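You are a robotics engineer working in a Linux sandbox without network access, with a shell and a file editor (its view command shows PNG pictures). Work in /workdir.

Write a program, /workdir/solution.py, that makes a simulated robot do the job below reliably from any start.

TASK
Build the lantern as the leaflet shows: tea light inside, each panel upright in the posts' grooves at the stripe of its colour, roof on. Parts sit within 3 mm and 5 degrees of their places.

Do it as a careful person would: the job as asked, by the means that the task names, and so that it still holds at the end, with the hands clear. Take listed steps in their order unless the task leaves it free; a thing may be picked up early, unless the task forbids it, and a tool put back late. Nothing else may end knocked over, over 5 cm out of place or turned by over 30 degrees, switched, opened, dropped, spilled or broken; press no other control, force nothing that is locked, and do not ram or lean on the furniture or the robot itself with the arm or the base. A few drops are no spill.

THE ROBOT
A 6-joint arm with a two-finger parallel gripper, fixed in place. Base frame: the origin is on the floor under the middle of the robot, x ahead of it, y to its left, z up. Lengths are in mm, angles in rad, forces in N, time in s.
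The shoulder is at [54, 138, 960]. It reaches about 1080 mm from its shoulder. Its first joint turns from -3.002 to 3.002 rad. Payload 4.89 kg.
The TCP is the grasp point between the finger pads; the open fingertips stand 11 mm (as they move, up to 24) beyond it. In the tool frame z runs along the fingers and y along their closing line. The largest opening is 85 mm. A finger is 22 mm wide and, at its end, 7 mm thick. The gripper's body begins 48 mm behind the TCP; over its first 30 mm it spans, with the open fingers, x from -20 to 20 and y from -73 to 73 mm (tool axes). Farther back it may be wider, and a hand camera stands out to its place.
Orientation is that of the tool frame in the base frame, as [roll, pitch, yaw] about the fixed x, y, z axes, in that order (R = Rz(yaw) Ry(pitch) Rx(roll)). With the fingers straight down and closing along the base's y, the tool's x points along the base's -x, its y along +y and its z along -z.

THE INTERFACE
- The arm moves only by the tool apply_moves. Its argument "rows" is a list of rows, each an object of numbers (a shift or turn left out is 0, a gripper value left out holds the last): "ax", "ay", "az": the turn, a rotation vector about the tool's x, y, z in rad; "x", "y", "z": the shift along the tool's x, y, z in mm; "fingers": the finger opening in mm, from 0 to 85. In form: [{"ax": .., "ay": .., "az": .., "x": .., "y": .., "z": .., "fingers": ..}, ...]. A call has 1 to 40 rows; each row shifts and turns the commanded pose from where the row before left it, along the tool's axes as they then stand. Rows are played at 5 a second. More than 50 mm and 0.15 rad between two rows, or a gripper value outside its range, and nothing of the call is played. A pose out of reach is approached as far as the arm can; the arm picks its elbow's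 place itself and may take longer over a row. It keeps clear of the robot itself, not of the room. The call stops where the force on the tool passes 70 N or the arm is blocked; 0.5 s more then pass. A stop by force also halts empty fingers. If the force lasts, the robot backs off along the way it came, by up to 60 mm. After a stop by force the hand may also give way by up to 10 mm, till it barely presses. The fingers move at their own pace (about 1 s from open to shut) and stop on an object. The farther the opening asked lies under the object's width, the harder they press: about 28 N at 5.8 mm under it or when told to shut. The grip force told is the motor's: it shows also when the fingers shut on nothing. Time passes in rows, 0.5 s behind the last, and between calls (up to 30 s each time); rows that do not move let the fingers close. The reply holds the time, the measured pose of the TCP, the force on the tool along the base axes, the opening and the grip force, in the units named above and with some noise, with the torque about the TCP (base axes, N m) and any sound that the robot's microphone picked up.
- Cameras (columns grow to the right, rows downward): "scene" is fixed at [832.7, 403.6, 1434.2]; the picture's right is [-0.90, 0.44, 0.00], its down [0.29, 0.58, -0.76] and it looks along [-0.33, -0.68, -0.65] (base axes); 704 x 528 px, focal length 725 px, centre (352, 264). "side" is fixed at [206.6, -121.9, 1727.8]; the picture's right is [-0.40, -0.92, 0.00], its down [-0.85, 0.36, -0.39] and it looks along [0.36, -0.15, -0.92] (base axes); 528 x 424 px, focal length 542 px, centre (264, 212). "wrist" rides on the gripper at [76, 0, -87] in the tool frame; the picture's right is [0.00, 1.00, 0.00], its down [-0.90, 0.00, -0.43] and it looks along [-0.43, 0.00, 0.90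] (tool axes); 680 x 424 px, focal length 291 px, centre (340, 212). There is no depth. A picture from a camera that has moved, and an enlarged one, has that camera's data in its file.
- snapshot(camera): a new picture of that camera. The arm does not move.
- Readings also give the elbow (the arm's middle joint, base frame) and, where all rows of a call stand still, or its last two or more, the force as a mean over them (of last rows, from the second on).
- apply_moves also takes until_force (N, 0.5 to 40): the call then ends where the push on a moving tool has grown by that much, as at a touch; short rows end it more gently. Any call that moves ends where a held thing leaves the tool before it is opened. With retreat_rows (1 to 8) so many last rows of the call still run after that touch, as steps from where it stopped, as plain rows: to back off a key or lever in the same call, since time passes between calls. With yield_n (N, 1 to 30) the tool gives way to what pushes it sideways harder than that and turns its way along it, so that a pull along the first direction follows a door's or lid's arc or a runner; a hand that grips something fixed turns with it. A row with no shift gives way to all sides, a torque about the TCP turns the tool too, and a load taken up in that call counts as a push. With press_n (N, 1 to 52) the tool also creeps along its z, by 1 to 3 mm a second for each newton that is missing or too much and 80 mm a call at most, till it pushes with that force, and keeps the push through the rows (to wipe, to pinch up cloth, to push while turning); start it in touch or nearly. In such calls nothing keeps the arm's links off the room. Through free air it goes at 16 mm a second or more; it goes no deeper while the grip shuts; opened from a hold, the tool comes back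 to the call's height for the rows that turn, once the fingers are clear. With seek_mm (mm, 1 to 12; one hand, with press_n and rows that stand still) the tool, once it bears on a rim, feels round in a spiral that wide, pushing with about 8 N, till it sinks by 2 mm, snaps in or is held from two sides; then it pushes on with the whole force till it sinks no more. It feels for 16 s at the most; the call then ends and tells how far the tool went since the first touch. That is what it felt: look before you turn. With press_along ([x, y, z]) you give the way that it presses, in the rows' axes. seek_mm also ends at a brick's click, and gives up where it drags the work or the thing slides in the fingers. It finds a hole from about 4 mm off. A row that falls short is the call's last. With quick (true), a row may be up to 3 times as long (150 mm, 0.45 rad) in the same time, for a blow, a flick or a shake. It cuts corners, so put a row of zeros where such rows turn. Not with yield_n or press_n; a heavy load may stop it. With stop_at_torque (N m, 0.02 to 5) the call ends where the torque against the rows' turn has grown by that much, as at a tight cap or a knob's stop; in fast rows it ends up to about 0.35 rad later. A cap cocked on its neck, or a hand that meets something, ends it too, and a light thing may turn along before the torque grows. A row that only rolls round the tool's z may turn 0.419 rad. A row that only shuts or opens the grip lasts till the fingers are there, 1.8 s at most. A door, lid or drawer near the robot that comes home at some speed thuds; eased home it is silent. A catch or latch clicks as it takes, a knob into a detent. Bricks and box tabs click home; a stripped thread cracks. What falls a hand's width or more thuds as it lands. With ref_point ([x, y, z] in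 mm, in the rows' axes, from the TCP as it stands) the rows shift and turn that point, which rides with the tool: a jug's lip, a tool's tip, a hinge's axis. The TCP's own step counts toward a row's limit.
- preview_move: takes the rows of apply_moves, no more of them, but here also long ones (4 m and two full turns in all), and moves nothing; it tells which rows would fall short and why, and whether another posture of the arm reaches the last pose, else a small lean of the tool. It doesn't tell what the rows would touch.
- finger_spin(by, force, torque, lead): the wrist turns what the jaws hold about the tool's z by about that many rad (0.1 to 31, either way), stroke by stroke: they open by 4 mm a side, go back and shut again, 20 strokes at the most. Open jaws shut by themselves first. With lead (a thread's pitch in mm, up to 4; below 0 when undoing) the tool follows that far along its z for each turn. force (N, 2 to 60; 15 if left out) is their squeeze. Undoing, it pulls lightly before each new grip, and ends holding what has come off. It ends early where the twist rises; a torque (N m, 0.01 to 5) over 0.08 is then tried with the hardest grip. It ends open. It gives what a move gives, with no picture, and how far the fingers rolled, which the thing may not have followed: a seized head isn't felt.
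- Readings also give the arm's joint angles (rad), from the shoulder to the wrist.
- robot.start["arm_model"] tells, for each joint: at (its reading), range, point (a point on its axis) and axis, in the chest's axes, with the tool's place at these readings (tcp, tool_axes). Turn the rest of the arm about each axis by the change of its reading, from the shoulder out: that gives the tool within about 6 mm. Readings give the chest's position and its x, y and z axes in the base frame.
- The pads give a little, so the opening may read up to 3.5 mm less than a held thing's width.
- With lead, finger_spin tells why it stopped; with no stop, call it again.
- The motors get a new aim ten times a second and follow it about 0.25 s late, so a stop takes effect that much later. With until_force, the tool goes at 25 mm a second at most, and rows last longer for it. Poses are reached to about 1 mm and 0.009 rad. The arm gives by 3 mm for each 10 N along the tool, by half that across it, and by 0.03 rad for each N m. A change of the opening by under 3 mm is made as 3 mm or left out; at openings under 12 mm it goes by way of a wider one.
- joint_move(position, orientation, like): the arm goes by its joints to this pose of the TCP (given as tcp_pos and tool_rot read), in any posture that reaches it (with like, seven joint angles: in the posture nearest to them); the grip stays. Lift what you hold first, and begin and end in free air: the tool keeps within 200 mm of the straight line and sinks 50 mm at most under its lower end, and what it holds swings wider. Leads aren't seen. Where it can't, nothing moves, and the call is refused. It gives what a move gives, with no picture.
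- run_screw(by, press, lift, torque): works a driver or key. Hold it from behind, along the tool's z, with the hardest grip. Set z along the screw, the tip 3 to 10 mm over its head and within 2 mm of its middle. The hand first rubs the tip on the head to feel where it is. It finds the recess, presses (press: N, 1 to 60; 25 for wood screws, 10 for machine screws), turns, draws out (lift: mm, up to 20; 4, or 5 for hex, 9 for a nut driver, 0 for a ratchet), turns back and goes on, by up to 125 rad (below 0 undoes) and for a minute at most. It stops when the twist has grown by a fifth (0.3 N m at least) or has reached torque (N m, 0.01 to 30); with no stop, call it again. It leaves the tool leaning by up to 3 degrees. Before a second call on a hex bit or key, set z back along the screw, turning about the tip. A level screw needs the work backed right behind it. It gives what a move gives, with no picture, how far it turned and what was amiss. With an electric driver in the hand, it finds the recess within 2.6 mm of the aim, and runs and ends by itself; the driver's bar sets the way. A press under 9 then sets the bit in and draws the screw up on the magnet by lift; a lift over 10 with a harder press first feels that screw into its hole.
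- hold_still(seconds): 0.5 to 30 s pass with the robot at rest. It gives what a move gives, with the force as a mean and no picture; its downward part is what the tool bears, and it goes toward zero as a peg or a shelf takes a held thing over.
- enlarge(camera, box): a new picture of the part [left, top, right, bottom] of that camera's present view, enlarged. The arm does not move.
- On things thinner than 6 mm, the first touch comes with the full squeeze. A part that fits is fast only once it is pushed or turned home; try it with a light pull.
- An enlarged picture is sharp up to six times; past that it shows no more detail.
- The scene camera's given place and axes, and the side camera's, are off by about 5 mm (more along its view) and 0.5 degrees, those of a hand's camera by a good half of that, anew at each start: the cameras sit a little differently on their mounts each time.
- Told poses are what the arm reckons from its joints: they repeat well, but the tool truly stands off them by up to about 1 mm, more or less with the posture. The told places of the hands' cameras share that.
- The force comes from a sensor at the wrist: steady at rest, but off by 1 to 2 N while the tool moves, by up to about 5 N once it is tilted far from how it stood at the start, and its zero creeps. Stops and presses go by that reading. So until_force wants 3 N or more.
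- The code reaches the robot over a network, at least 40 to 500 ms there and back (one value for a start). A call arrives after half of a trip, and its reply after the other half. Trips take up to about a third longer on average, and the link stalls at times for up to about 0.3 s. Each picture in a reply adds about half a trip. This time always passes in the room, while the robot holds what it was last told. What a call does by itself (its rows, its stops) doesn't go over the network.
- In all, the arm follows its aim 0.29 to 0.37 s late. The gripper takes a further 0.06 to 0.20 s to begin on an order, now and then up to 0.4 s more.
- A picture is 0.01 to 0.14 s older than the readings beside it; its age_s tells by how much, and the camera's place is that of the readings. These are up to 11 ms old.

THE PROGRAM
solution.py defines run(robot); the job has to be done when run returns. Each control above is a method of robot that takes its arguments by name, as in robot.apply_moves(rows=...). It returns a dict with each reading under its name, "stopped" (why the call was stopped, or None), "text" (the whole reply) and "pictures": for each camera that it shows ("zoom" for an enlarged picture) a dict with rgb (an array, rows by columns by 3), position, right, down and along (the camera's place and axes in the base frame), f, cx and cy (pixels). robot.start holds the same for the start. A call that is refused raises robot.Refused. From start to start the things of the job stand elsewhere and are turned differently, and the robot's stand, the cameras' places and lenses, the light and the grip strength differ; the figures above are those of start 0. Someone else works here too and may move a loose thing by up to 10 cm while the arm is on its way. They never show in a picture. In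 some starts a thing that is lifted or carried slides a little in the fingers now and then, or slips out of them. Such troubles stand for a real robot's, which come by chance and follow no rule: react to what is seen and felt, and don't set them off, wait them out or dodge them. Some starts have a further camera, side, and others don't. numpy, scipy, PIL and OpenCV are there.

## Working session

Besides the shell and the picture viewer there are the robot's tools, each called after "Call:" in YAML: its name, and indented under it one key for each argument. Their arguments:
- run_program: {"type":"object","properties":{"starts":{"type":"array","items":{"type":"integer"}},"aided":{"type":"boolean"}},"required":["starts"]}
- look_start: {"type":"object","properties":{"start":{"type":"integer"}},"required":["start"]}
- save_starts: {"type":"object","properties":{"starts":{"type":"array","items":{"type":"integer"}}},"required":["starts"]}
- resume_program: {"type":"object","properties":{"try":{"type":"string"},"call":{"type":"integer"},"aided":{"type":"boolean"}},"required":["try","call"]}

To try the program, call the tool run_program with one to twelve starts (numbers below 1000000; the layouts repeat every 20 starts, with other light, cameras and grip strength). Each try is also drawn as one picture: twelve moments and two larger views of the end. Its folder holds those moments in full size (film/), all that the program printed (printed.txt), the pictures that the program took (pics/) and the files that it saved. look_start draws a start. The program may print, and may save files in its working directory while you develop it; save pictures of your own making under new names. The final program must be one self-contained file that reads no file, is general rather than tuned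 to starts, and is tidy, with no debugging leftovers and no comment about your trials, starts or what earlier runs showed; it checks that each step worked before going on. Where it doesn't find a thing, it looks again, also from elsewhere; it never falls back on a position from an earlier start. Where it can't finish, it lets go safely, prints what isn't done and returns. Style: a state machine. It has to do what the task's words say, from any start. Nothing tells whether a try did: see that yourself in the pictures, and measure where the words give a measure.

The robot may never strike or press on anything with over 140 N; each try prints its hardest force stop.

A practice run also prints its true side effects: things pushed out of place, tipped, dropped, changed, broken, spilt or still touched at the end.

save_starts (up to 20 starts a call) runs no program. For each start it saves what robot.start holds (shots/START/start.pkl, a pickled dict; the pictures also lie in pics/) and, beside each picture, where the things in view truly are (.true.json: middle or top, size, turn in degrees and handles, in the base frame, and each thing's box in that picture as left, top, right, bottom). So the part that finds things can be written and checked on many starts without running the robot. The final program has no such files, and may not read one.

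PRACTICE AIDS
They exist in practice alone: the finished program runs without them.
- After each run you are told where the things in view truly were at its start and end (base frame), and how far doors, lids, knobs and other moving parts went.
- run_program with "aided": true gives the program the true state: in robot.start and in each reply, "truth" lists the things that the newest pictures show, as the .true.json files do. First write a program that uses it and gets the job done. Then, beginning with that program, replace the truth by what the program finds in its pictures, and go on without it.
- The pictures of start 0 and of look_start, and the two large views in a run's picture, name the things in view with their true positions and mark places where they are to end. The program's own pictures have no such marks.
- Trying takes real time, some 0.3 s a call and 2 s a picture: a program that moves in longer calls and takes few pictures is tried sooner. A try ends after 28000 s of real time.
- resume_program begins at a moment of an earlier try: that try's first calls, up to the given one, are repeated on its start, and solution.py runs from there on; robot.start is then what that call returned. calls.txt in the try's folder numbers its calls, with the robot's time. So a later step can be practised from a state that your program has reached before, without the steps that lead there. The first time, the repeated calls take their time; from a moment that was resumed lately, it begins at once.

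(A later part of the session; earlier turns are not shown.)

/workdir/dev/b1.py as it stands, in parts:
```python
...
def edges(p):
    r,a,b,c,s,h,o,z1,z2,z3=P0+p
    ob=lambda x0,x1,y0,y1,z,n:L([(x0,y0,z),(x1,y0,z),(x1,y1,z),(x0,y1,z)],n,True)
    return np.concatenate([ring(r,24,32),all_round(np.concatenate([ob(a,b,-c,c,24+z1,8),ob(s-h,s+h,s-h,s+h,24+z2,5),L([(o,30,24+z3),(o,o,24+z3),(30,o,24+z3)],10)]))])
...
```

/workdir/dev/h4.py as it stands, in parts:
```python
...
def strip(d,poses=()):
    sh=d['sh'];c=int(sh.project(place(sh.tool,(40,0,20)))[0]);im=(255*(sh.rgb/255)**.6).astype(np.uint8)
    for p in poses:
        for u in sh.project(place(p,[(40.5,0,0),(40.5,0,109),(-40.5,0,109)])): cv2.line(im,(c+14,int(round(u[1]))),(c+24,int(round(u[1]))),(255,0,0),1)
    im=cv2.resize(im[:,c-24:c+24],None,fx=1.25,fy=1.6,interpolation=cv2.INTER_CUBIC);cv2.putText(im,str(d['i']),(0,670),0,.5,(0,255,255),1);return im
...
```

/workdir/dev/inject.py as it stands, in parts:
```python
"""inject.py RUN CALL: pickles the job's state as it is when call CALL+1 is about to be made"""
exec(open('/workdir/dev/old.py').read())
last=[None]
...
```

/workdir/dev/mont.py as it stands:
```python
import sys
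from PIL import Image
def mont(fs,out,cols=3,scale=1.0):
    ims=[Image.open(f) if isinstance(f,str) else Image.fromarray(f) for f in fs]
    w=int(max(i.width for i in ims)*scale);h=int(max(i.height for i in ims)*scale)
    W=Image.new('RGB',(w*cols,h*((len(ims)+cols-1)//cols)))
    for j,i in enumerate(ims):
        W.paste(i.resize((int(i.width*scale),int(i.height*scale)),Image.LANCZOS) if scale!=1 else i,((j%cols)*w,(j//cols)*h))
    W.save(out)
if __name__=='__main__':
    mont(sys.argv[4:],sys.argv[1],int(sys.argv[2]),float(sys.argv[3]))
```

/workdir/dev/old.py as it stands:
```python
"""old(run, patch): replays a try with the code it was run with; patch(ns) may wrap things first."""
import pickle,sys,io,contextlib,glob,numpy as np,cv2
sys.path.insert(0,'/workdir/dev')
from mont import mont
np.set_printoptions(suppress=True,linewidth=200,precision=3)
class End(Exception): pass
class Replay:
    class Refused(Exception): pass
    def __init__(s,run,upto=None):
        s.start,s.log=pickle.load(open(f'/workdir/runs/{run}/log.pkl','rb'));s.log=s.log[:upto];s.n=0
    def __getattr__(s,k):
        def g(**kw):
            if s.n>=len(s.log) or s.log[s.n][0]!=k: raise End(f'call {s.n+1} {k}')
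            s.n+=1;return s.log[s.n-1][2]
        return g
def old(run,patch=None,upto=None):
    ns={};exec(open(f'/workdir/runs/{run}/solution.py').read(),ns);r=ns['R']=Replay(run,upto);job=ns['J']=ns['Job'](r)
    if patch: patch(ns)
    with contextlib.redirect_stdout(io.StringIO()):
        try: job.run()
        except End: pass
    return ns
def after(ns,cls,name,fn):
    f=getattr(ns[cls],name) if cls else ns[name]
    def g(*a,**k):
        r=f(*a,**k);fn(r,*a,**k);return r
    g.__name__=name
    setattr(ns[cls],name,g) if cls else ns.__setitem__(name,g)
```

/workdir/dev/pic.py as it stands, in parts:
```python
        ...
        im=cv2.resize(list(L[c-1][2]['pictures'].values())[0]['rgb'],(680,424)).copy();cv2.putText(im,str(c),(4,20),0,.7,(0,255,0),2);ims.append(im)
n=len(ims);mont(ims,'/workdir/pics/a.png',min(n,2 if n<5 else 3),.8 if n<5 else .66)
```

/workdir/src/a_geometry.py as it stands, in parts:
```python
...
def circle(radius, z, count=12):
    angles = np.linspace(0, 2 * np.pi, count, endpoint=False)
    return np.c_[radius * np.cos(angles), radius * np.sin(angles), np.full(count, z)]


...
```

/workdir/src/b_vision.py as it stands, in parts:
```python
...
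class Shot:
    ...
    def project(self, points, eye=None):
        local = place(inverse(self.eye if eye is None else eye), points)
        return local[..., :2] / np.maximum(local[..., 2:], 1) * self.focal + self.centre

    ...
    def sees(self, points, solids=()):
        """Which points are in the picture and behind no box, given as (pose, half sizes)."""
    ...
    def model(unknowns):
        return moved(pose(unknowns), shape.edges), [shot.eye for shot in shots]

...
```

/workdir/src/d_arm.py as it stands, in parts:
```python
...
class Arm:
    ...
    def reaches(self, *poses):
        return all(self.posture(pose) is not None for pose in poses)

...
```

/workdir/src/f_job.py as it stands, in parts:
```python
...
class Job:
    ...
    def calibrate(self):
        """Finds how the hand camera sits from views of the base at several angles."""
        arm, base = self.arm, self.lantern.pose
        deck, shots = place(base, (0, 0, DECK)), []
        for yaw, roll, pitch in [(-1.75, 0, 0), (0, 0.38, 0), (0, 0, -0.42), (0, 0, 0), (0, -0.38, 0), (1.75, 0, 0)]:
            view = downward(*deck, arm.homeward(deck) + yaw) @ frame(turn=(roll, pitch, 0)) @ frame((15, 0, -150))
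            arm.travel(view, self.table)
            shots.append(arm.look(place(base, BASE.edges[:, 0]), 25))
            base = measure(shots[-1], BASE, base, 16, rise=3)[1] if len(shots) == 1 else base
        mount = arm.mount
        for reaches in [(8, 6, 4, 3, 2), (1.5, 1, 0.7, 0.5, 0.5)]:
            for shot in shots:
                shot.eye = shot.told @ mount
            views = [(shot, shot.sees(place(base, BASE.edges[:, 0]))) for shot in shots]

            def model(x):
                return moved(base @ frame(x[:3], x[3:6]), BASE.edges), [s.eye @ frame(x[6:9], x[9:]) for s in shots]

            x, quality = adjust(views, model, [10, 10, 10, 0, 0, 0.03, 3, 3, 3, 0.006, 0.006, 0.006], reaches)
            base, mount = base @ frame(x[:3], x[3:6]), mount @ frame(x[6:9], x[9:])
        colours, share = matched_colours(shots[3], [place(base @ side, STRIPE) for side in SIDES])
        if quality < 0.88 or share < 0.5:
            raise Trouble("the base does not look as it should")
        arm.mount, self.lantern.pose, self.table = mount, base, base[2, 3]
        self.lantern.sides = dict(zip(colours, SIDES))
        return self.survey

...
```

Call:
run_program:
  starts: [40,41,42,43,44,45,46,47]

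```text
start 40: the program ran to its end; ended at 583 s after 303 calls; force stops 0; side effects: none; picture: runs/030_start40/film.png
truly, at the start (base frame, mm): lantern base middle [486.0, -215.0, 747.0], turned 130.0 degrees; grooved post middle [638.0, -16.0, 806.0], turned -106.0 degrees; grooved post middle [734.0, -44.0, 806.0], turned -106.0 degrees; grooved post middle [686.0, -30.0, 806.0], turned 74.0 degrees; grooved post middle [782.0, -57.0, 806.0], turned -16.0 degrees; heart panel middle [664.0, -117.0, 798.0], turned -106.0 degrees; tree panel middle [741.0, -139.0, 798.0], turned -106.0 degrees; star panel middle [626.0, -106.0, 798.0], turned -106.0 degrees; house panel middle [703.0, -128.0, 798.0], turned -106.0 degrees; battery tea light middle [574.0, -347.0, 753.0], turned 91.0 degrees; lantern roof middle [456.0, -518.0, 761.0], turned 99.0 degrees; pincushion top middle [742.0, 85.0, 754.0], turned 45.0 degrees; china thimble middle [799.0, 141.0, 747.0], turned -135.0 degrees; parts holder middle [693.0, -96.0, 748.0], turned -106.0 degrees; upper tier middle [852.0, 17.0, 747.0], turned -135.0 degrees
truly, at the end (base frame, mm): lantern base middle [486.0, -215.0, 747.0], turned 130.0 degrees; grooved post middle [549.0, -221.0, 806.0], turned 129.0 degrees; grooved post middle [491.0, -152.0, 806.0], turned -140.0 degrees; grooved post middle [479.0, -279.0, 806.0], turned 40.0 degrees; grooved post middle [422.0, -210.0, 806.0], turned -50.0 degrees; heart panel middle [520.0, -187.0, 814.0], turned -50.0 degrees; tree panel middle [456.0, -181.0, 814.0], turned 40.0 degrees; star panel middle [451.0, -244.0, 814.0], turned -50.0 degrees; house panel middle [514.0, -250.0, 814.0], turned 40.0 degrees; battery tea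 light middle [486.0, -216.0, 771.0], turned 102.0 degrees; lantern roof middle [486.0, -215.0, 887.0], turned 130.0 degrees; parts holder middle [693.0, -95.0, 748.0], turned -106.0 degrees
The lantern is built.

start 41: the program ran to its end; ended at 381 s after 237 calls; force stops 0; side effects: none; picture: runs/030_start41/film.png
truly, at the start (base frame, mm): lantern base middle [457.0, -318.0, 747.0], turned 90.0 degrees; grooved post middle [690.0, -2.0, 806.0], turned -156.0 degrees; grooved post middle [731.0, -94.0, 806.0], turned -156.0 degrees; grooved post middle [710.0, -48.0, 806.0], turned 24.0 degrees; grooved post middle [751.0, -139.0, 806.0], turned -66.0 degrees; heart panel middle [629.0, -87.0, 798.0], turned -156.0 degrees; tree panel middle [662.0, -160.0, 798.0], turned -156.0 degrees; star panel middle [613.0, -51.0, 798.0], turned -156.0 degrees; house panel middle [646.0, -124.0, 798.0], turned -156.0 degrees; battery tea light middle [339.0, -391.0, 753.0], turned 167.0 degrees; lantern roof middle [465.0, -625.0, 761.0], turned 26.0 degrees; parts holder middle [665.0, -96.0, 748.0], turned -156.0 degrees; pincushion top middle [707.0, 120.0, 754.0], turned 45.0 degrees
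truly, at the end (base frame, mm): lantern base middle [457.0, -318.0, 747.0], turned 90.0 degrees; grooved post middle [502.0, -362.0, 806.0], turned 90.0 degrees; grooved post middle [501.0, -272.0, 806.0], turned -179.0 degrees; grooved post middle [412.0, -363.0, 806.0], turned 1.0 degrees; grooved post middle [411.0, -273.0, 806.0], turned -90.0 degrees; heart panel middle [502.0, -318.0, 814.0], turned 90.0 degrees; tree panel middle [456.0, -273.0, 814.0], turned -180.0 degrees; star panel middle [411.0, -318.0, 814.0], turned 91.0 degrees; house panel middle [457.0, -362.0, 814.0], turned -180.0 degrees; battery tea light middle [457.0, -317.0, 771.0], turned 138.0 degrees; lantern roof middle [456.0, -318.0, 887.0], turned 0.0 degrees; lantern leaflet middle [781.0, -399.0, 868.0], turned -129.0 degrees; parts holder middle [664.0, -93.0, 748.0], turned -156.0 degrees; teal short strip middle [275.0, -566.0, 744.0], turned -136.0 degrees
The lantern is built.

start 42: the program ran to its end; ended at 349 s after 239 calls; force stops 0; side effects: none; picture: runs/030_start42/film.png
truly, at the start (base frame, mm): lantern base middle [495.0, -259.0, 747.0], turned 136.0 degrees; grooved post middle [721.0, -27.0, 806.0], turned -147.0 degrees; grooved post middle [775.0, -111.0, 806.0], turned -147.0 degrees; grooved post middle [748.0, -69.0, 806.0], turned 33.0 degrees; grooved post middle [802.0, -153.0, 806.0], turned -57.0 degrees; heart panel middle [674.0, -121.0, 798.0], turned -147.0 degrees; tree panel middle [717.0, -188.0, 798.0], turned -147.0 degrees; star panel middle [652.0, -87.0, 798.0], turned -147.0 degrees; house panel middle [695.0, -154.0, 798.0], turned -147.0 degrees; battery tea light middle [328.0, -289.0, 753.0],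 turned -176.0 degrees; lantern roof middle [465.0, -454.0, 761.0], turned -150.0 degrees; pincushion top middle [742.0, 156.0, 754.0], turned 45.0 degrees; parts holder middle [710.0, -123.0, 748.0], turned -147.0 degrees; china thimble middle [799.0, 212.0, 747.0], turned -135.0 degrees; upper tier middle [852.0, 88.0, 747.0], turned -135.0 degrees
truly, at the end (base frame, mm): lantern base middle [495.0, -259.0, 747.0], turned 136.0 degrees; grooved post middle [559.0, -257.0, 806.0], turned 136.0 degrees; grooved post middle [493.0, -195.0, 806.0], turned -133.0 degrees; grooved post middle [496.0, -322.0, 806.0], turned 47.0 degrees; grooved post middle [431.0, -260.0, 806.0], turned -44.0 degrees; heart panel middle [527.0, -226.0, 814.0], turned 136.0 degrees; tree panel middle [462.0, -228.0, 814.0], turned 46.0 degrees; star panel middle [464.0, -292.0, 814.0], turned 136.0 degrees; house panel middle [527.0, -290.0, 814.0], turned 46.0 degrees; battery tea light middle [494.0, -258.0, 771.0], turned -160.0 degrees; lantern roof middle [495.0, -258.0, 887.0], turned -134.0 degrees; parts holder middle [709.0, -121.0, 748.0], turned -147.0 degrees; lantern leaflet middle [742.0, -495.0, 868.0], turned -134.0 degrees
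The lantern is built.

start 43: the program ran to its end; ended at 366 s after 237 calls; force stops 0; side effects: none; picture: runs/030_start43/film.png
truly, at the start (base frame, mm): lantern base middle [593.0, -266.0, 747.0], turned -94.0 degrees; grooved post middle [833.0, -142.0, 806.0], turned -131.0 degrees; grooved post middle [908.0, -208.0, 806.0], turned -131.0 degrees; grooved post middle [870.0, -175.0, 806.0], turned 49.0 degrees; grooved post middle [945.0, -241.0, 806.0], turned -41.0 degrees; heart panel middle [813.0, -245.0, 798.0], turned -131.0 degrees; tree panel middle [873.0, -298.0, 798.0], turned -131.0 degrees; star panel middle [783.0, -218.0, 798.0], turned -131.0 degrees; house panel middle [843.0, -271.0, 798.0], turned -131.0 degrees; battery tea light middle [430.0, -379.0, 753.0], turned -76.0 degrees; lantern roof middle [570.0, -501.0, 761.0], turned -146.0 degrees; pincushion top middle [849.0, 49.0, 754.0], turned 45.0 degrees
truly, at the end (base frame, mm): lantern base middle [593.0, -265.0, 747.0], turned -94.0 degrees; grooved post middle [641.0, -224.0, 806.0], turned 176.0 degrees; grooved post middle [551.0, -217.0, 806.0], turned -94.0 degrees; grooved post middle [635.0, -314.0, 806.0], turned 86.0 degrees; grooved post middle [545.0, -308.0, 806.0], turned -4.0 degrees; heart panel middle [548.0, -262.0, 814.0], turned 86.0 degrees; tree panel middle [590.0, -311.0, 814.0], turned 176.0 degrees; star panel middle [638.0, -269.0, 814.0], turned 86.0 degrees; house panel middle [597.0, -221.0, 814.0], turned 175.0 degrees; battery tea light middle [594.0, -265.0, 771.0], turned -49.0 degrees; lantern roof middle [593.0, -266.0, 887.0], turned -94.0 degrees; parts holder middle [848.0, -237.0, 748.0], turned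 -131.0 degrees
The lantern is built.

start 44: the program ran to its end; ended at 399 s after 241 calls; force stops 0; side effects: none; picture: runs/030_start44/film.png
truly, at the start (base frame, mm): lantern base middle [558.0, -224.0, 747.0], turned -61.0 degrees; grooved post middle [789.0, -180.0, 806.0], turned -129.0 degrees; grooved post middle [867.0, -243.0, 806.0], turned -129.0 degrees; grooved post middle [828.0, -212.0, 806.0], turned 51.0 degrees; grooved post middle [906.0, -274.0, 806.0], turned -39.0 degrees; heart panel middle [774.0, -284.0, 798.0], turned -129.0 degrees; tree panel middle [837.0, -334.0, 798.0], turned -129.0 degrees; star panel middle [743.0, -259.0, 798.0], turned -129.0 degrees; house panel middle [806.0, -309.0, 798.0], turned -129.0 degrees; battery tea light middle [636.0, -344.0, 753.0], turned 169.0 degrees; lantern roof middle [566.0, -597.0, 761.0], turned -143.0 degrees; pink long strip middle [362.0, -607.0, 744.0], turned -134.0 degrees; teal short strip middle [416.0, -637.0, 744.0], turned -136.0 degrees; orange strip middle [260.0, -539.0, 744.0], turned -134.0 degrees; blue short strip middle [294.0, -590.0, 744.0], turned -133.0 degrees; white square middle [362.0, -692.0, 744.0], turned -138.0 degrees
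truly, at the end (base frame, mm): lantern base middle [558.0, -224.0, 747.0], turned -61.0 degrees; grooved post middle [619.0, -242.0, 806.0], turned 119.0 degrees; grooved post middle [576.0, -163.0, 806.0], turned -151.0 degrees; grooved post middle [540.0, -286.0, 806.0], turned 29.0 degrees; grooved post middle [497.0, -206.0, 806.0], turned -61.0 degrees; heart panel middle [518.0, -245.0, 814.0], turned 118.0 degrees; tree panel middle [579.0, -265.0, 814.0], turned -151.0 degrees; star panel middle [597.0, -203.0, 814.0], turned 119.0 degrees; house panel middle [536.0, -185.0, 814.0], turned -152.0 degrees; battery tea light middle [558.0, -224.0, 771.0], turned -164.0 degrees; lantern roof middle [558.0, -224.0, 887.0], turned -151.0 degrees; parts holder middle [808.0, -273.0, 748.0], turned -129.0 degrees
The lantern is built.

start 45: the program ran to its end; ended at 342 s after 254 calls; force stops 0; side effects: none; picture: runs/030_start45/film.png
truly, at the start (base frame, mm): lantern base middle [471.0, -395.0, 747.0], turned 53.0 degrees; grooved post middle [698.0, -204.0, 806.0], turned -107.0 degrees; grooved post middle [794.0, -233.0, 806.0], turned -107.0 degrees; grooved post middle [746.0, -219.0, 806.0], turned 73.0 degrees; grooved post middle [842.0, -248.0, 806.0], turned -17.0 degrees; heart panel middle [723.0, -306.0, 798.0], turned -107.0 degrees; tree panel middle [799.0, -329.0, 798.0], turned -107.0 degrees; star panel middle [684.0, -294.0, 798.0], turned -107.0 degrees; house panel middle [761.0, -318.0, 798.0], turned -107.0 degrees; battery tea light middle [370.0, -460.0, 753.0], turned -167.0 degrees; lantern roof middle [494.0, -633.0, 761.0], turned -128.0 degrees; pincushion top middle [778.0, -21.0, 754.0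], turned 45.0 degrees; china thimble middle [834.0, 35.0, 747.0], turned -135.0 degrees
truly, at the end (base frame, mm): lantern base middle [471.0, -395.0, 747.0], turned 53.0 degrees; grooved post middle [534.0, -386.0, 806.0], turned 143.0 degrees; grooved post middle [463.0, -332.0, 806.0], turned -127.0 degrees; grooved post middle [480.0, -458.0, 806.0], turned 52.0 degrees; grooved post middle [408.0, -403.0, 806.0], turned -37.0 degrees; heart panel middle [507.0, -422.0, 814.0], turned -127.0 degrees; tree panel middle [498.0, -358.0, 814.0], turned -37.0 degrees; star panel middle [435.0, -367.0, 814.0], turned -127.0 degrees; house panel middle [444.0, -430.0, 814.0], turned -37.0 degrees; battery tea light middle [471.0, -394.0, 771.0], turned -144.0 degrees; lantern roof middle [471.0, -394.0, 887.0], turned -37.0 degrees; parts holder middle [752.0, -284.0, 748.0], turned -107.0 degrees
The lantern is built.

start 46: the program ran to its end; ended at 342 s after 249 calls; force stops 0; side effects: none; picture: runs/030_start46/film.png
truly, at the start (base frame, mm): lantern base middle [508.0, -362.0, 747.0], turned 123.0 degrees; grooved post middle [763.0, -65.0, 806.0], turned -168.0 degrees; grooved post middle [785.0, -163.0, 806.0], turned -168.0 degrees; grooved post middle [774.0, -114.0, 806.0], turned 12.0 degrees; grooved post middle [796.0, -212.0, 806.0], turned -78.0 degrees; heart panel middle [687.0, -136.0, 798.0], turned -168.0 degrees; tree panel middle [704.0, -215.0, 798.0], turned -168.0 degrees; star panel middle [678.0, -97.0, 798.0], turned -168.0 degrees; house panel middle [696.0, -176.0, 798.0], turned -168.0 degrees; battery tea light middle [365.0, -475.0, 753.0], turned -107.0 degrees; lantern roof middle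 [488.0, -607.0, 761.0], turned -140.0 degrees; pincushion top middle [778.0, 49.0, 754.0], turned 45.0 degrees; parts holder middle [720.0, -152.0, 748.0], turned -168.0 degrees; china thimble middle [834.0, 106.0, 747.0], turned -135.0 degrees
truly, at the end (base frame, mm): lantern base middle [508.0, -362.0, 747.0], turned 123.0 degrees; grooved post middle [571.0, -375.0, 806.0], turned 123.0 degrees; grooved post middle [521.0, -300.0, 806.0], turned -146.0 degrees; grooved post middle [495.0, -425.0, 806.0], turned 33.0 degrees; grooved post middle [446.0, -349.0, 806.0], turned -57.0 degrees; heart panel middle [546.0, -338.0, 814.0], turned 123.0 degrees; tree panel middle [484.0, -325.0, 814.0], turned -147.0 degrees; star panel middle [471.0, -387.0, 814.0], turned 124.0 degrees; house panel middle [533.0, -400.0, 814.0], turned -147.0 degrees; battery tea light middle [509.0, -363.0, 771.0], turned -103.0 degrees; lantern roof middle [508.0, -363.0, 887.0], turned -147.0 degrees; parts holder middle [720.0, -152.0, 748.0], turned -168.0 degrees; lantern leaflet middle [836.0, -533.0, 868.0], turned -137.0 degrees
The lantern is built.

start 47: the program ran to its end; ended at 467 s after 270 calls; force stops 0; side effects: none; picture: runs/030_start47/film.png
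truly, at the start (base frame, mm): lantern base middle [448.0, -190.0, 747.0], turned -150.0 degrees; grooved post middle [599.0, 14.0, 806.0], turned -108.0 degrees; grooved post middle [694.0, -17.0, 806.0], turned -108.0 degrees; grooved post middle [646.0, -2.0, 806.0], turned 72.0 degrees; grooved post middle [741.0, -33.0, 806.0], turned -18.0 degrees; heart panel middle [622.0, -88.0, 798.0], turned -108.0 degrees; tree panel middle [698.0, -113.0, 798.0], turned -108.0 degrees; star panel middle [584.0, -76.0, 798.0], turned -108.0 degrees; house panel middle [660.0, -101.0, 798.0], turned -108.0 degrees; battery tea light middle [224.0, -317.0, 753.0], turned 1.0 degrees; lantern roof middle [433.0, -442.0, 761.0], turned 20.0 degrees; pink long strip middle [221.0, -536.0, 744.0], turned -134.0 degrees; teal short strip middle [275.0, -566.0, 744.0], turned -136.0 degrees; orange strip middle [119.0, -468.0, 744.0], turned -134.0 degrees; blue short strip middle [153.0, -519.0, 744.0], turned -133.0 degrees; white square middle [220.0, -621.0, 744.0], turned -138.0 degrees
truly, at the end (base frame, mm): lantern base middle [448.0, -190.0, 747.0], turned -150.0 degrees; grooved post middle [510.0, -207.0, 806.0], turned 119.0 degrees; grooved post middle [465.0, -128.0, 806.0], turned -150.0 degrees; grooved post middle [432.0, -251.0, 806.0], turned 29.0 degrees; grooved post middle [387.0, -172.0, 806.0], turned -60.0 degrees; heart panel middle [427.0, -150.0, 814.0], turned 29.0 degrees; tree panel middle [410.0, -211.0, 814.0], turned -60.0 degrees; star panel middle [471.0, -228.0, 814.0], turned 30.0 degrees; house panel middle [488.0, -167.0, 814.0], turned -60.0 degrees; battery tea light middle [448.0, -189.0, 771.0], turned 34.0 degrees; lantern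 roof middle [448.0, -190.0, 887.0], turned 30.0 degrees; parts holder middle [650.0, -67.0, 748.0], turned -108.0 degrees
The lantern is built.
```

```bash
cd /workdir && cat > dev/sum.py <<'E'
"""sum.py RUNNO: troubles, slides and weak fits of each start of a run"""
import sys,re,glob
for d in sorted(glob.glob(f'/workdir/runs/{sys.argv[1]}_*')):
    L=open(d+'/out.txt').read().splitlines();part='';t=0;o=[]
    for l in L:
        m=re.match(r'\s*([\d.]+) ([a-z_]+) ?(.*)',l)
        if m: t,part=float(m[1]),m[3];continue
        if re.match(r'[a-z_]+: |Trace|Not done',l): o.append(f'{t:.0f}s {l[:75]}')
        elif 'SLID' in l: o.append(f'{part} slid '+(re.findall(r'\[(.*?)\]',l)[0].split()[-1] if '[' in l else l.split()[2]))
        elif 'STOP' in l and 'touch' not in l: o.append(f'{t:.0f}s {l.strip()[:70]}')
        else:
            m=re.match(r'\s+(#\d+ \w+|L|H|slide|FOUND [a-z ]+?) ([01]\.\d+)',l)
            if m and float(m[2])<.6: o.append(f'{part} {m[1]} q{m[2]}')
    print(d.split('_')[-1],' | '.join(o)[:int(sys.argv[2]) if sys.argv[2:] else 600])
E
python3 dev/sum.py 030
```

```text
start40 5s calibrate: the base does not look as it should | 39s calibrate: the base does not look as it should | 72s calibrate: the base does not look as it should | 106s calibrate: the base does not look as it should | tea light slid 2.9 | post slid 11.9 | post slid 10.8 | blue panel #232 check q0.43 | green panel #280 check q0.56
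start41 
start42 green panel slide q0.56
start43 post slid 21.2 | blue panel slid 5.4
start44 blue panel #168 check q0.51 | blue panel #170 check q0.53 | blue panel #172 check q0.5
start45 post slid 2.7 | post slid 2.8 | blue panel slid 24.5 | 299s grasp: the fingers missed the roof | roof #227 part q0.19 | roof #229 part q0.19 | roof #231 part q0.09 | 306s approach: the roof is not where it was
start46 yellow panel #153 check q0.59 | blue panel #176 check q0.53 | blue panel #178 check q0.58 | green panel #224 check q0.53
start47 tea light #30 part q0.0 | tea light #32 part q0.0 | tea light #34 part q0.0 | 40s approach: the tea light is not where it was | post slid 3.1 | post slid 2.6 | 410s [237] STOP stopped in row 7: the held thing left the tool [-0.3, 0.2,  | 410s carry: the arm did not get there (stopped in row 7: the held thing left the | roof #240 check q0.31 | roof #242 check q0.33 | roof #244 check q0.36 | 414s inspect: the roof does not sit in its place
```

```bash
cd /workdir && cat >> dev/old.py <<'E'
def record(ns):
    ns['FITS']=F=[]
    after(ns,None,'fit',lambda r,shots,shape,guess,spread,reaches,solids=(),pivot=None,start=None:F.append(dict(call=ns['R'].n,sh=shots[0],shape=shape,guess=guess if start is None else start,solids=solids,q=r[0],pose=r[1])))
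def overlay(ns,f,gamma=.7,r=1):
    sh=f['sh'];im=(255*(sh.rgb/255)**gamma).astype(np.uint8);pts=f['shape'].edges[:,0]
    seen=sh.sees(ns['place'](f['guess'],pts),[*f['solids'],*ns['carried'](f['guess'],f['shape'].solids)])
    for u in sh.project(ns['place'](f['pose'],pts[seen])):
        if abs(u).max()<3000: cv2.circle(im,tuple(np.rint(u).astype(int).tolist()),r,(255,0,0),-1)
    cv2.putText(im,'%d q%.2f'%(f['call'],f['q']),(4,20),0,.7,(0,255,0),2);return im
def best(ns,call): return max([f for f in ns['FITS'] if f['call']==call],key=lambda f:f['q'])
E
cat > dev/v.py <<'E'
"""v.py RUN:call,.. ... -> overlays of the best fits of those calls"""
exec(open('/workdir/dev/old.py').read())
ims=[]
for a in sys.argv[1:]:
    run,cs=a.split(':');cs=list(map(int,cs.split(',')));ns=old(run,record,max(cs))
    ims+=[overlay(ns,best(ns,c)) for c in cs]
n=len(ims);mont(ims,'/workdir/pics/a.png',min(n,2 if n<5 else 3),1 if n<5 else .7)
E
cat > dev/t2.py <<'E'
exec(open('/workdir/dev/old.py').read())
ims=[]
for run in sys.argv[1:]:
    out=[]
    def patch(ns):
        def fa(r,views,model,spread,reaches,*a):
            if len(views)==6 and reaches[0]<2:
                out.append('q%.2f'%r[1])
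                if run==sys.argv[1] and not ims:
                    e,eyes=model(r[0])
                    for (sh,seen),eye in zip(views,eyes):
                        im=sh.rgb.astype(np.uint8)
                        for u in sh.project(e[seen,0],eye): cv2.circle(im,tuple(np.rint(u).astype(int).tolist()),1,(255,0,0),-1)
                        ims.append(im)
        after(ns,None,'adjust',fa)
        after(ns,None,'matched_colours',lambda r,*a:out.append('c%.2f'%r[1]))
    old(run,patch,90 if run==sys.argv[1] else 24);print(run[4:],' '.join(out))
mont(ims,'pics/a.png',3,.7)
E
python3 dev/t2.py $(ls runs | grep -E '^030') $(ls runs | grep -E '^024')
```

```text
start40 q0.40 c1.00 q0.43 c1.00 q0.42 c1.00 q0.86 c1.00 q0.95 c1.00 c0.79
start41 q0.97 c1.00 c0.88
start42 q0.98 c1.00
start43 q0.98 c1.00 c1.00
start44 q0.97 c1.00 c0.92
start45 q0.97 c1.00 c0.94
start46 q1.00 c1.00
start47 q0.97 c1.00 c0.87
start11 q0.99 c1.00 c0.97
start15 q0.93 c1.00 c0.88
start16 q0.97 c1.00 c0.98
start17 q0.99 c1.00 c0.97
start18 q0.96 c1.00
start19 q1.00 c1.00 c0.97
start30 q0.98 c1.00 c0.92
start31 q1.00 c1.00 c0.99
start32 q0.97 c1.00 c0.99
start9 q0.99 c1.00 c0.97
```

View /workdir/pics/a.png

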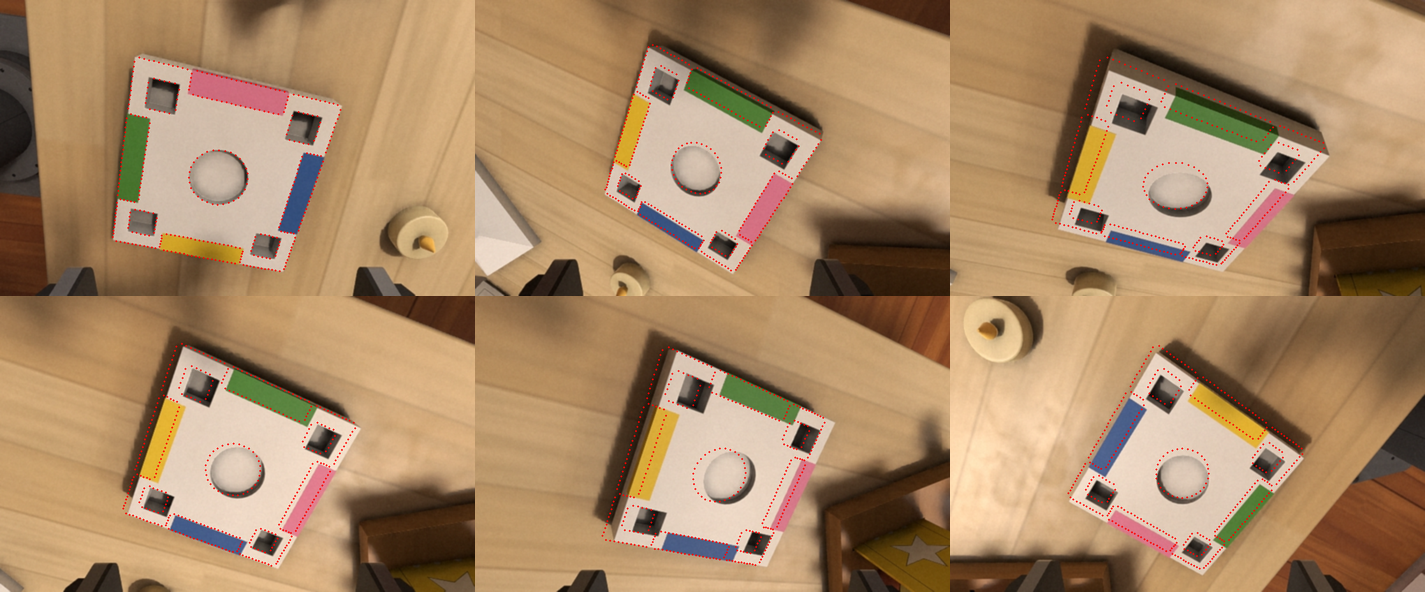

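```bash
cd /workdir && ls && wc -l src/*.py && cat src/a_geometry.py src/b_vision.py
```

```text
bak
build.sh
dev
dump.py
dump.txt
dump2.py
exp.sh
pics
runs
shots
solution.py
src
start0
   91 src/a_geometry.py
  320 src/b_vision.py
   92 src/c_parts.py
  200 src/d_arm.py
  172 src/e_parts.py
  423 src/f_job.py
 1298 total
"""Builds the lantern: tea light, four grooved posts, four panels, roof.

Parts are found by colour patterns and measured by fitting their edges in
pictures of the hand camera. Poses are 4 x 4 matrices, in mm and rad.
"""
from functools import cached_property
from itertools import product
from typing import NamedTuple

import cv2
import numpy as np
from scipy.ndimage import median_filter, minimum_filter
from scipy.optimize import linear_sum_assignment
from scipy.spatial.transform import Rotation

QUARTER = np.pi / 2
UP = np.array([0.0, 0.0, 1.0])


# ---------------------------------------------------------------- poses

def frame(position=(0, 0, 0), turn=(0, 0, 0)):
    """The pose (or poses) with this position and rotation vector."""
    position, turn = np.broadcast_arrays(np.array(position, float), np.array(turn, float))
    pose = np.zeros(position.shape[:-1] + (4, 4))
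    pose[..., :3, :3] = Rotation.from_rotvec(turn.copy()).as_matrix()
    pose[..., :3, 3] = position
    pose[..., 3, 3] = 1
    return pose


def from_axes(position, axes):
    pose = frame(position)
    pose[:3, :3] = Rotation.from_matrix(np.transpose(axes)).as_matrix()
    return pose


def upright(x=0, y=0, z=0, yaw=0):
    return frame((x, y, z), (0, 0, yaw))


def inverse(pose):
    return np.linalg.inv(pose)


def place(pose, points):
    return np.asarray(points, float) @ pose[:3, :3].T + pose[:3, 3]


def origin(pose):
    return pose[:3, 3].copy()


def turn_of(pose):
    return Rotation.from_matrix(pose[:3, :3]).as_rotvec()


def yaw_of(pose):
    return np.arctan2(pose[1, 0], pose[0, 0])


def lean_of(pose):
    return np.arccos(np.clip(pose[2, 2], -1, 1))


def lifted(pose, height):
    return frame((0, 0, height)) @ pose


def length(vector):
    return float(np.linalg.norm(vector))


def gap(one, other):
    """The distance and the angle between two poses."""
    return length(origin(one) - origin(other)), length(turn_of(inverse(one) @ other))


def grid(*axes):
    return np.array(list(product(*map(np.atleast_1d, axes))), float)


def circle(radius, z, count=12):
    angles = np.linspace(0, 2 * np.pi, count, endpoint=False)
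    return np.c_[radius * np.cos(angles), radius * np.sin(angles), np.full(count, z)]


def fourfold(points):
    return np.concatenate([place(upright(yaw=k * QUARTER), points) for k in range(4)])


# ---------------------------------------------------------------- pictures

class Shot:
    """A picture with its camera; mount corrects the camera's told pose."""

    def __init__(self, picture, mount=np.eye(4), wood=None):
        self.told = from_axes(picture["position"], [picture[k] for k in ("right", "down", "along")])
        self.eye = self.told @ mount
        self.focal = picture["f"]
        self.centre = np.array([picture["cx"], picture["cy"]]) - 0.5
        self.rgb = cv2.GaussianBlur(picture["rgb"].astype(np.float32), (0, 0), 0.8)
        self.size = np.array(self.rgb.shape[1::-1])
        self.wood = wood
        self.covers = []

    def project(self, points, eye=None):
        local = place(inverse(self.eye if eye is None else eye), points)
        return local[..., :2] / np.maximum(local[..., 2:], 1) * self.focal + self.centre

    def scale(self, points):
        """Pixels for each mm at these points."""
        return self.focal / np.maximum(place(inverse(self.eye), points)[..., 2], 1)

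    def sees(self, points, solids=()):
        """Which points are in the picture and behind no box, given as (pose, half sizes)."""
        pixels = self.project(points)
        seen = np.all((pixels > 4) & (pixels < self.size - 5), axis=1)
        for pose, half in [*solids, *self.covers]:
            start = place(inverse(pose), points)
            ray = place(inverse(pose), origin(self.eye)) - start + 1e-9
            low, high = (-np.array(half) - start) / ray, (np.array(half) - start) / ray
            enter, leave = np.minimum(low, high).max(1), np.maximum(low, high).min(1)
            seen &= (leave < np.maximum(enter, 0)) | (enter > 1)
        return seen

    def normals(self, points, tangents):
        along = self.project(points + 0.1 * tangents) - self.project(points)
        along /= np.linalg.norm(along, axis=-1, keepdims=True) + 1e-12
        return along[..., ::-1] * [1, -1]

    def edges_near(self, pixels, normals, reach):
        """For each pixel, the offset along its normal to the likeliest edge, or nan."""
        span = np.ceil(reach.max()) + 2
        steps = np.arange(-span, span + 0.1, 0.5)
        line = pixels[:, None] + normals[:, None] * steps[:, None]
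        along = (normals[:, ::-1] * [1, -1])[:, None]
        profile = np.mean([sample(self.rgb, line + k * along) for k in (-3, -1.5, 0, 1.5, 3)], axis=0)
        slope = np.linalg.norm(profile[:, 4:] - profile[:, :-4], axis=2)
        left, middle, right, steps = slope[:, :-2], slope[:, 1:-1], slope[:, 2:], steps[3:-3]
        nearness = steps / reach[:, None]
        merit = middle / (middle + 12) * np.exp(-1.2 * nearness ** 2)
        merit *= (middle >= left) & (middle > right) & (middle > 4) & (abs(nearness) <= 1)
        best = np.arange(len(pixels)), merit.argmax(1)
        bend = np.minimum(left[best] - 2 * middle[best] + right[best], -1e-6)
        offset = steps[best[1]] + 0.25 * (left[best] - right[best]) / bend
        return np.where(merit[best] > 0, offset, np.nan)

    def tone(self, points):
        """The mean of the logarithms of red, green and blue at these points."""
        return np.log(sample(self.rgb, self.project(points)[None])[0] + 12).mean(0)

    def edge_maps(self, reach):
        """For each of eight normals, how surely such an edge lies within reach pixels."""
        gx, gy = (cv2.Sobel(20 * np.sqrt(self.rgb + 6), -1, *order, scale=0.125) for order in ((1, 0), (0, 1)))
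        xx, xy, yy = (gx * gx).sum(2), (gx * gy).sum(2), (gy * gy).sum(2)
        power = xx + yy + 1e-6
        kernel = cv2.getStructuringElement(cv2.MORPH_ELLIPSE, (2 * round(reach) + 1,) * 2)
        maps = []
        for angle in np.arange(8) * np.pi / 4:
            match = ramp(((xx - yy) * np.cos(angle) + 2 * xy * np.sin(angle)) / power, 0.6, 0.85)
            near = cv2.dilate((match * power / (power + 16)).astype(np.float32), kernel)
            maps.append(cv2.GaussianBlur(near, (0, 0), 0.5 + 0.5 * reach))
        return maps

    @cached_property
    def chroma(self):
        red, green, blue = np.moveaxis(np.log(self.rgb + 6), 2, 0)
        return np.dstack([green - red, blue - green])

    def wood_chroma(self):
        """The commonest light, warm tint: the table, as this camera renders it."""
        tints = self.chroma[self.rgb.mean(2) > 90]
        tint = np.array([-0.17, -0.3])
        for radius in (0.14, 0.08, 0.04):
            near = tints[np.linalg.norm(tints - tint, axis=1) < radius]
            tint = np.median(near, axis=0) if len(near) > 500 else tint
        return tint

    @cached_property
    def colours(self):
        """For each colour's name, how much each pixel has that colour (0 to 1)."""
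        wood = self.wood_chroma() if self.wood is None else self.wood
        a, b = np.moveaxis(self.chroma - wood.astype(np.float32), 2, 0)
        light = self.rgb.mean(2)
        return {
            "yellow": ramp(b, -0.25, -0.45) * ramp(abs(a + 0.05), 0.26, 0.18) * ramp(light, 14, 22),
            "green": ramp(a - 0.3 * b, 0.25, 0.4) * ramp(a, 0.15, 0.25) * ramp(a - b, 0.2, 0.35),
            "blue": ramp(b, 0.36, 0.48) * ramp(a, 0.0, 0.12) * ramp(light, 14, 22),
            "pink": ramp(b - a, 0.3, 0.45) * ramp(a, -0.12, -0.25) * ramp(light, 14, 22),
            "white": ramp(np.hypot(a - 0.12, b - 0.24), 0.17, 0.1) * ramp(light, 55, 85),
            "brown": ramp(a, -0.07, -0.14) * ramp(b - a, 0.42, 0.3) * ramp(b - a, -0.25, -0.12),
            "cream": ramp(a - 0.4 * b, 0.015, 0.045) * ramp(abs(b), 0.2, 0.12) * ramp(light, 55, 85),
            "flame": ramp(b, -0.08, -0.25) * ramp(abs(a + 0.07), 0.25, 0.15) * ramp(light, 40, 60),
        }

    def share(self, colour, points, solids=()):
        """The share of the visible points that have this colour; nan if few are visible."""
        seen = self.sees(points, solids)
        if seen.mean() < 0.25:
            return np.nan
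        return float(sample(self.colours[colour], self.project(points[seen])[None]).mean())


def ramp(values, zero, one):
    return np.clip((values - zero) / (one - zero), 0, 1)


def sample(image, pixels):
    return cv2.remap(image, pixels.astype(np.float32), None, cv2.INTER_LINEAR)


# ---------------------------------------------------------------- searching by colour

def search(shot, pattern, level, middle, radius, yaws, cell=3.0, count=3):
    """The best (score, pose) of a pattern that stands at this level, near middle.

    A pattern is a list of patches (colours, inside, outside): one of the colours
    shows at the points inside and not at the points outside.
    """
    pad = int(max(np.linalg.norm(np.vstack(patch[1:])[:, :2], axis=1).max() for patch in pattern) / cell) + 2
    half = int(radius / cell)
    side = 2 * half + 1
    steps = np.arange(-half - pad, half + pad + 1) * cell
    floor = np.dstack(np.meshgrid(middle[0] + steps, middle[1] + steps, level, indexing="ij"))
    layers = {}

    def mean_over(colour, points):
        total = np.zeros((side, side), np.float32)
        for (i, j), z in zip(np.rint(points[:, :2] / cell).astype(int) + pad, points[:, 2].round()):
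            if (colour, z) not in layers:
                layers[colour, z] = sample(shot.colours[colour], shot.project(floor + z * UP))
            total += layers[colour, z][i:i + side, j:j + side]
        return total / max(len(points), 1)

    scores = np.zeros((len(yaws), side, side), np.float32)
    for score, yaw in zip(scores, yaws):
        turned = upright(yaw=yaw)
        for colours, inside, outside in pattern:
            contrast = [mean_over(c, place(turned, inside)) - mean_over(c, place(turned, outside)) for c in colours]
            score += np.max(contrast, axis=0).clip(0) / len(pattern)
    found = []
    for _ in range(count):
        k, i, j = np.unravel_index(scores.argmax(), scores.shape)
        found.append((float(scores[k, i, j]), upright(*floor[i + pad, j + pad], yaws[k])))
        near = int(24 / cell)
        scores[:, max(i - near, 0):i + near + 1, max(j - near, 0):j + near + 1] = 0
    return found


# ---------------------------------------------------------------- measuring by edges

def lines(corners, spacing, closed=False):
    """Edge samples (point, tangent) along a chain of corners."""
    corners = np.array(corners, float)
    edges = []
    for start, end in zip(corners, np.roll(corners, -1, axis=0) if closed else corners[1:]):
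        count = max(2, round(length(end - start) / spacing))
        edges += [(start + (end - start) * (k + 1) / (count + 1), (end - start) / length(end - start))
                  for k in range(count)]
    return np.array(edges)


def ring(radius, z, count):
    points = circle(radius, z, count)
    return np.stack([points, np.cross(UP, points) / radius], axis=1)


def moved(pose, edges):
    return np.stack([place(pose, edges[:, 0]), edges[:, 1] @ pose[:3, :3].T], axis=1)


def all_round(edges):
    return np.concatenate([moved(upright(yaw=k * QUARTER), edges) for k in range(4)])


def carried(pose, solids):
    return [(pose @ box, half) for box, half in solids]


def adjust(views, model, spread, reaches, start=0):
    """Finds the unknowns that lay a model's edges on the pictures' edges.

    views holds (shot, visible); model(unknowns) gives the edges and each shot's
    camera pose; spread is how large each unknown is likely to be. Returns the
    unknowns and the share of the visible edges that the pictures bear out.
    """
    spread = np.array(spread, float)
    free = np.flatnonzero(spread)
    unknowns = np.zeros(len(spread)) + start
    views = [(k, shot, seen) for k, (shot, seen) in enumerate(views) if seen.any()]
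    if sum(seen.sum() for _, _, seen in views) < 12:
        return unknowns, 0.0

    def pixels(values):
        edges, eyes = model(values)
        return [shot.project(edges[seen, 0], eyes[k]) for k, shot, seen in views]

    for reach in reaches:
        edges, now = model(unknowns)[0], pixels(unknowns)
        normals = [shot.normals(edges[seen, 0], edges[seen, 1]) for _, shot, seen in views]
        scales = [shot.scale(edges[seen, 0]) for _, shot, seen in views]
        offsets = np.concatenate([view[1].edges_near(at, normal, np.maximum(reach * scale, 1.5))
                                  for view, at, normal, scale in zip(views, now, normals, scales)])
        now, normals, scales = map(np.concatenate, (now, normals, scales))
        found = ~np.isnan(offsets)
        nudges = np.diag(spread)[free] * 1e-3
        slopes = [((np.concatenate(pixels(unknowns + nudge)) - now) * normals).sum(1) * 1e3 for nudge in nudges]
        slopes = np.reshape(slopes, (len(free), len(found))).T[found]
        noise, width = (1 + 0.25 * scales)[found], np.maximum(0.3 * reach * scales, 0.5)[found]
        step, misfit = np.zeros(len(free)), offsets[found]
        for _ in range(5):
            weighted = slopes.T / (1 + (misfit / width) ** 2) / noise ** 2
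            step = np.linalg.solve(weighted @ slopes + np.eye(len(free)),
                                   weighted @ offsets[found] - unknowns[free] / spread[free])
            misfit = offsets[found] - slopes @ step
        unknowns[free] += step * spread[free]
    return unknowns, float(np.sum(abs(misfit) < 0.6 + 0.12 * scales[found]) / len(found))


def fit(shots, shape, guess, spread, reaches, solids=(), pivot=None, start=None):
    """The (quality, pose) that fits best, by shifts and turns of the guess in the pivot's axes."""
    pivot, start = (guess if given is None else given for given in (pivot, start))
    local = inverse(pivot) @ guess
    solids = [*solids, *carried(start, shape.solids)]
    views = [(shot, shot.sees(place(start, shape.edges[:, 0]), solids)) for shot in shots]

    def pose(unknowns):
        return pivot @ frame(unknowns[:3], unknowns[3:]) @ local

    def model(unknowns):
        return moved(pose(unknowns), shape.edges), [shot.eye for shot in shots]

    offset = inverse(pivot) @ start @ inverse(local)
    unknowns, quality = adjust(views, model, spread, reaches, np.r_[origin(offset), turn_of(offset)])
    return quality, pose(unknowns)


def sweep(shot, shape, guess, offsets, step, solids=(), pivot=None, count=1):
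    """The poses, of those at these offsets (about step mm apart), whose edges match best."""
    pivot = guess if pivot is None else pivot
    edges = shape.edges[shot.sees(place(guess, shape.edges[:, 0]), [*solids, *carried(guess, shape.solids)])]
    if len(edges) < 12:
        return [guess]
    edges = edges[::len(edges) // 150 + 1]
    nx, ny = shot.normals(*moved(guess, edges).transpose(1, 0, 2)).T
    kinds = np.rint(np.arctan2(ny, nx) * 8 / np.pi).astype(int) % 8
    maps = shot.edge_maps(0.5 * step * np.median(shot.scale(place(guess, edges[:, 0]))))
    poses = pivot @ frame(offsets[:, :3], offsets[:, 3:]) @ inverse(pivot) @ guess
    scores = []
    for batch in np.array_split(poses, len(poses) // 2000 + 1):
        points = edges[:, 0] @ batch[:, :3, :3].transpose(0, 2, 1) + batch[:, None, :3, 3]
        pixels = shot.project(points)
        scores.append(sum(sample(maps[kind], pixels[:, kinds == kind]).sum(1) for kind in set(kinds)))
    best = []
    for pose in poses[np.argsort(-np.concatenate(scores))[:300]]:
        if all(abs(place(pose - other, edges[:, 0])).max() > 2.5 * step for other in best) and len(best) < count:
            best.append(pose)
    return best


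def trace_strip(shot, colour, corners, poses, costs):
    """The best of these poses for a plate that shows edge-on, as a strip down the picture.

    corners are the plate's corners at the strip's top end, at its bend and at its bottom end.
    The strip has the colour, stands out from both sides and changes abruptly only at the corners.
    Rows in deep shade count neither way.
    """
    known = place(poses[costs.argmin()], corners)
    (columns, rows), scales = shot.project(known).T, shot.scale(known)
    steps = np.arange(shot.size[1])
    middle = np.c_[np.interp(steps, rows, columns), steps]
    scale = np.interp(steps, rows, scales)

    def beside(image, offset):
        return sample(image, (middle + np.c_[offset * scale, 0 * scale])[None])[0]

    tone = np.log(shot.rgb + 30)
    centre = np.mean([beside(tone, offset) for offset in (-0.5, 0, 0.5)], axis=0)
    ridge = np.min([np.linalg.norm(beside(tone, side) - centre, axis=1) for side in (-2.6, 2.6)], axis=0)
    inside = 0.65 * beside(shot.colours[colour], 0) + 0.35 * ramp(ridge, 0.08, 0.2)
    lit = minimum_filter(ramp(np.exp(centre.max(1)) - 30, 18, 40), 5)
    covered = np.cumsum(lit * (inside - 0.4) / scale)
    slope = np.gradient(centre, axis=0)
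    jump = np.linalg.norm(slope - median_filter(slope, (17, 1)), axis=1)
    jump = lit * jump / (jump + 0.025)
    broken = np.cumsum(ramp(jump, 0.45, 0.8))
    top, bend, bottom = shot.project(corners @ poses[:, :3, :3].transpose(0, 2, 1) + poses[:, None, :3, 3])[..., 1].T
    scores = np.interp(bottom, steps, covered) - np.interp(top, steps, covered) - costs
    scores += sum(3 * np.interp(row, steps[2:-2], jump[2:-2], 0, 0) for row in (top, bend, bottom))
    scores -= sum(np.interp(last - 3, steps, broken) - np.interp(first + 3, steps, broken)
                  for first, last in ((top, bend), (bend, bottom)))
    return poses[scores.argmax()]


def measure(shot, shape, guess, slack, solids=(), rise=0, lean=0):
    """The (quality, pose) of an upright thing within slack mm of the guess."""
    steps = np.linspace(-slack, slack, 17)
    size = np.linalg.norm(shape.edges[:, 0, :2], axis=1).max()
    turning = len(shape.yaws) > 1
    offsets = grid(steps, steps, 0, 0, 0, steps / size if turning else 0)
    spread = (3, 3, rise, lean, lean, 0.05 * turning)
    quality, pose = best_of(fit([shot], shape, start, spread, (1 + slack / 8, 1.5, 1, 0.7, 0.5), solids)
                            for start in sweep(shot, shape, guess, offsets, slack / 8, solids, count=2))
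    return quality * all(shot.share(colour, place(pose, points)) > 0.25 for colour, points in shape.marks), pose


def best_of(rated):
    return max(rated, key=lambda item: item[0])
```

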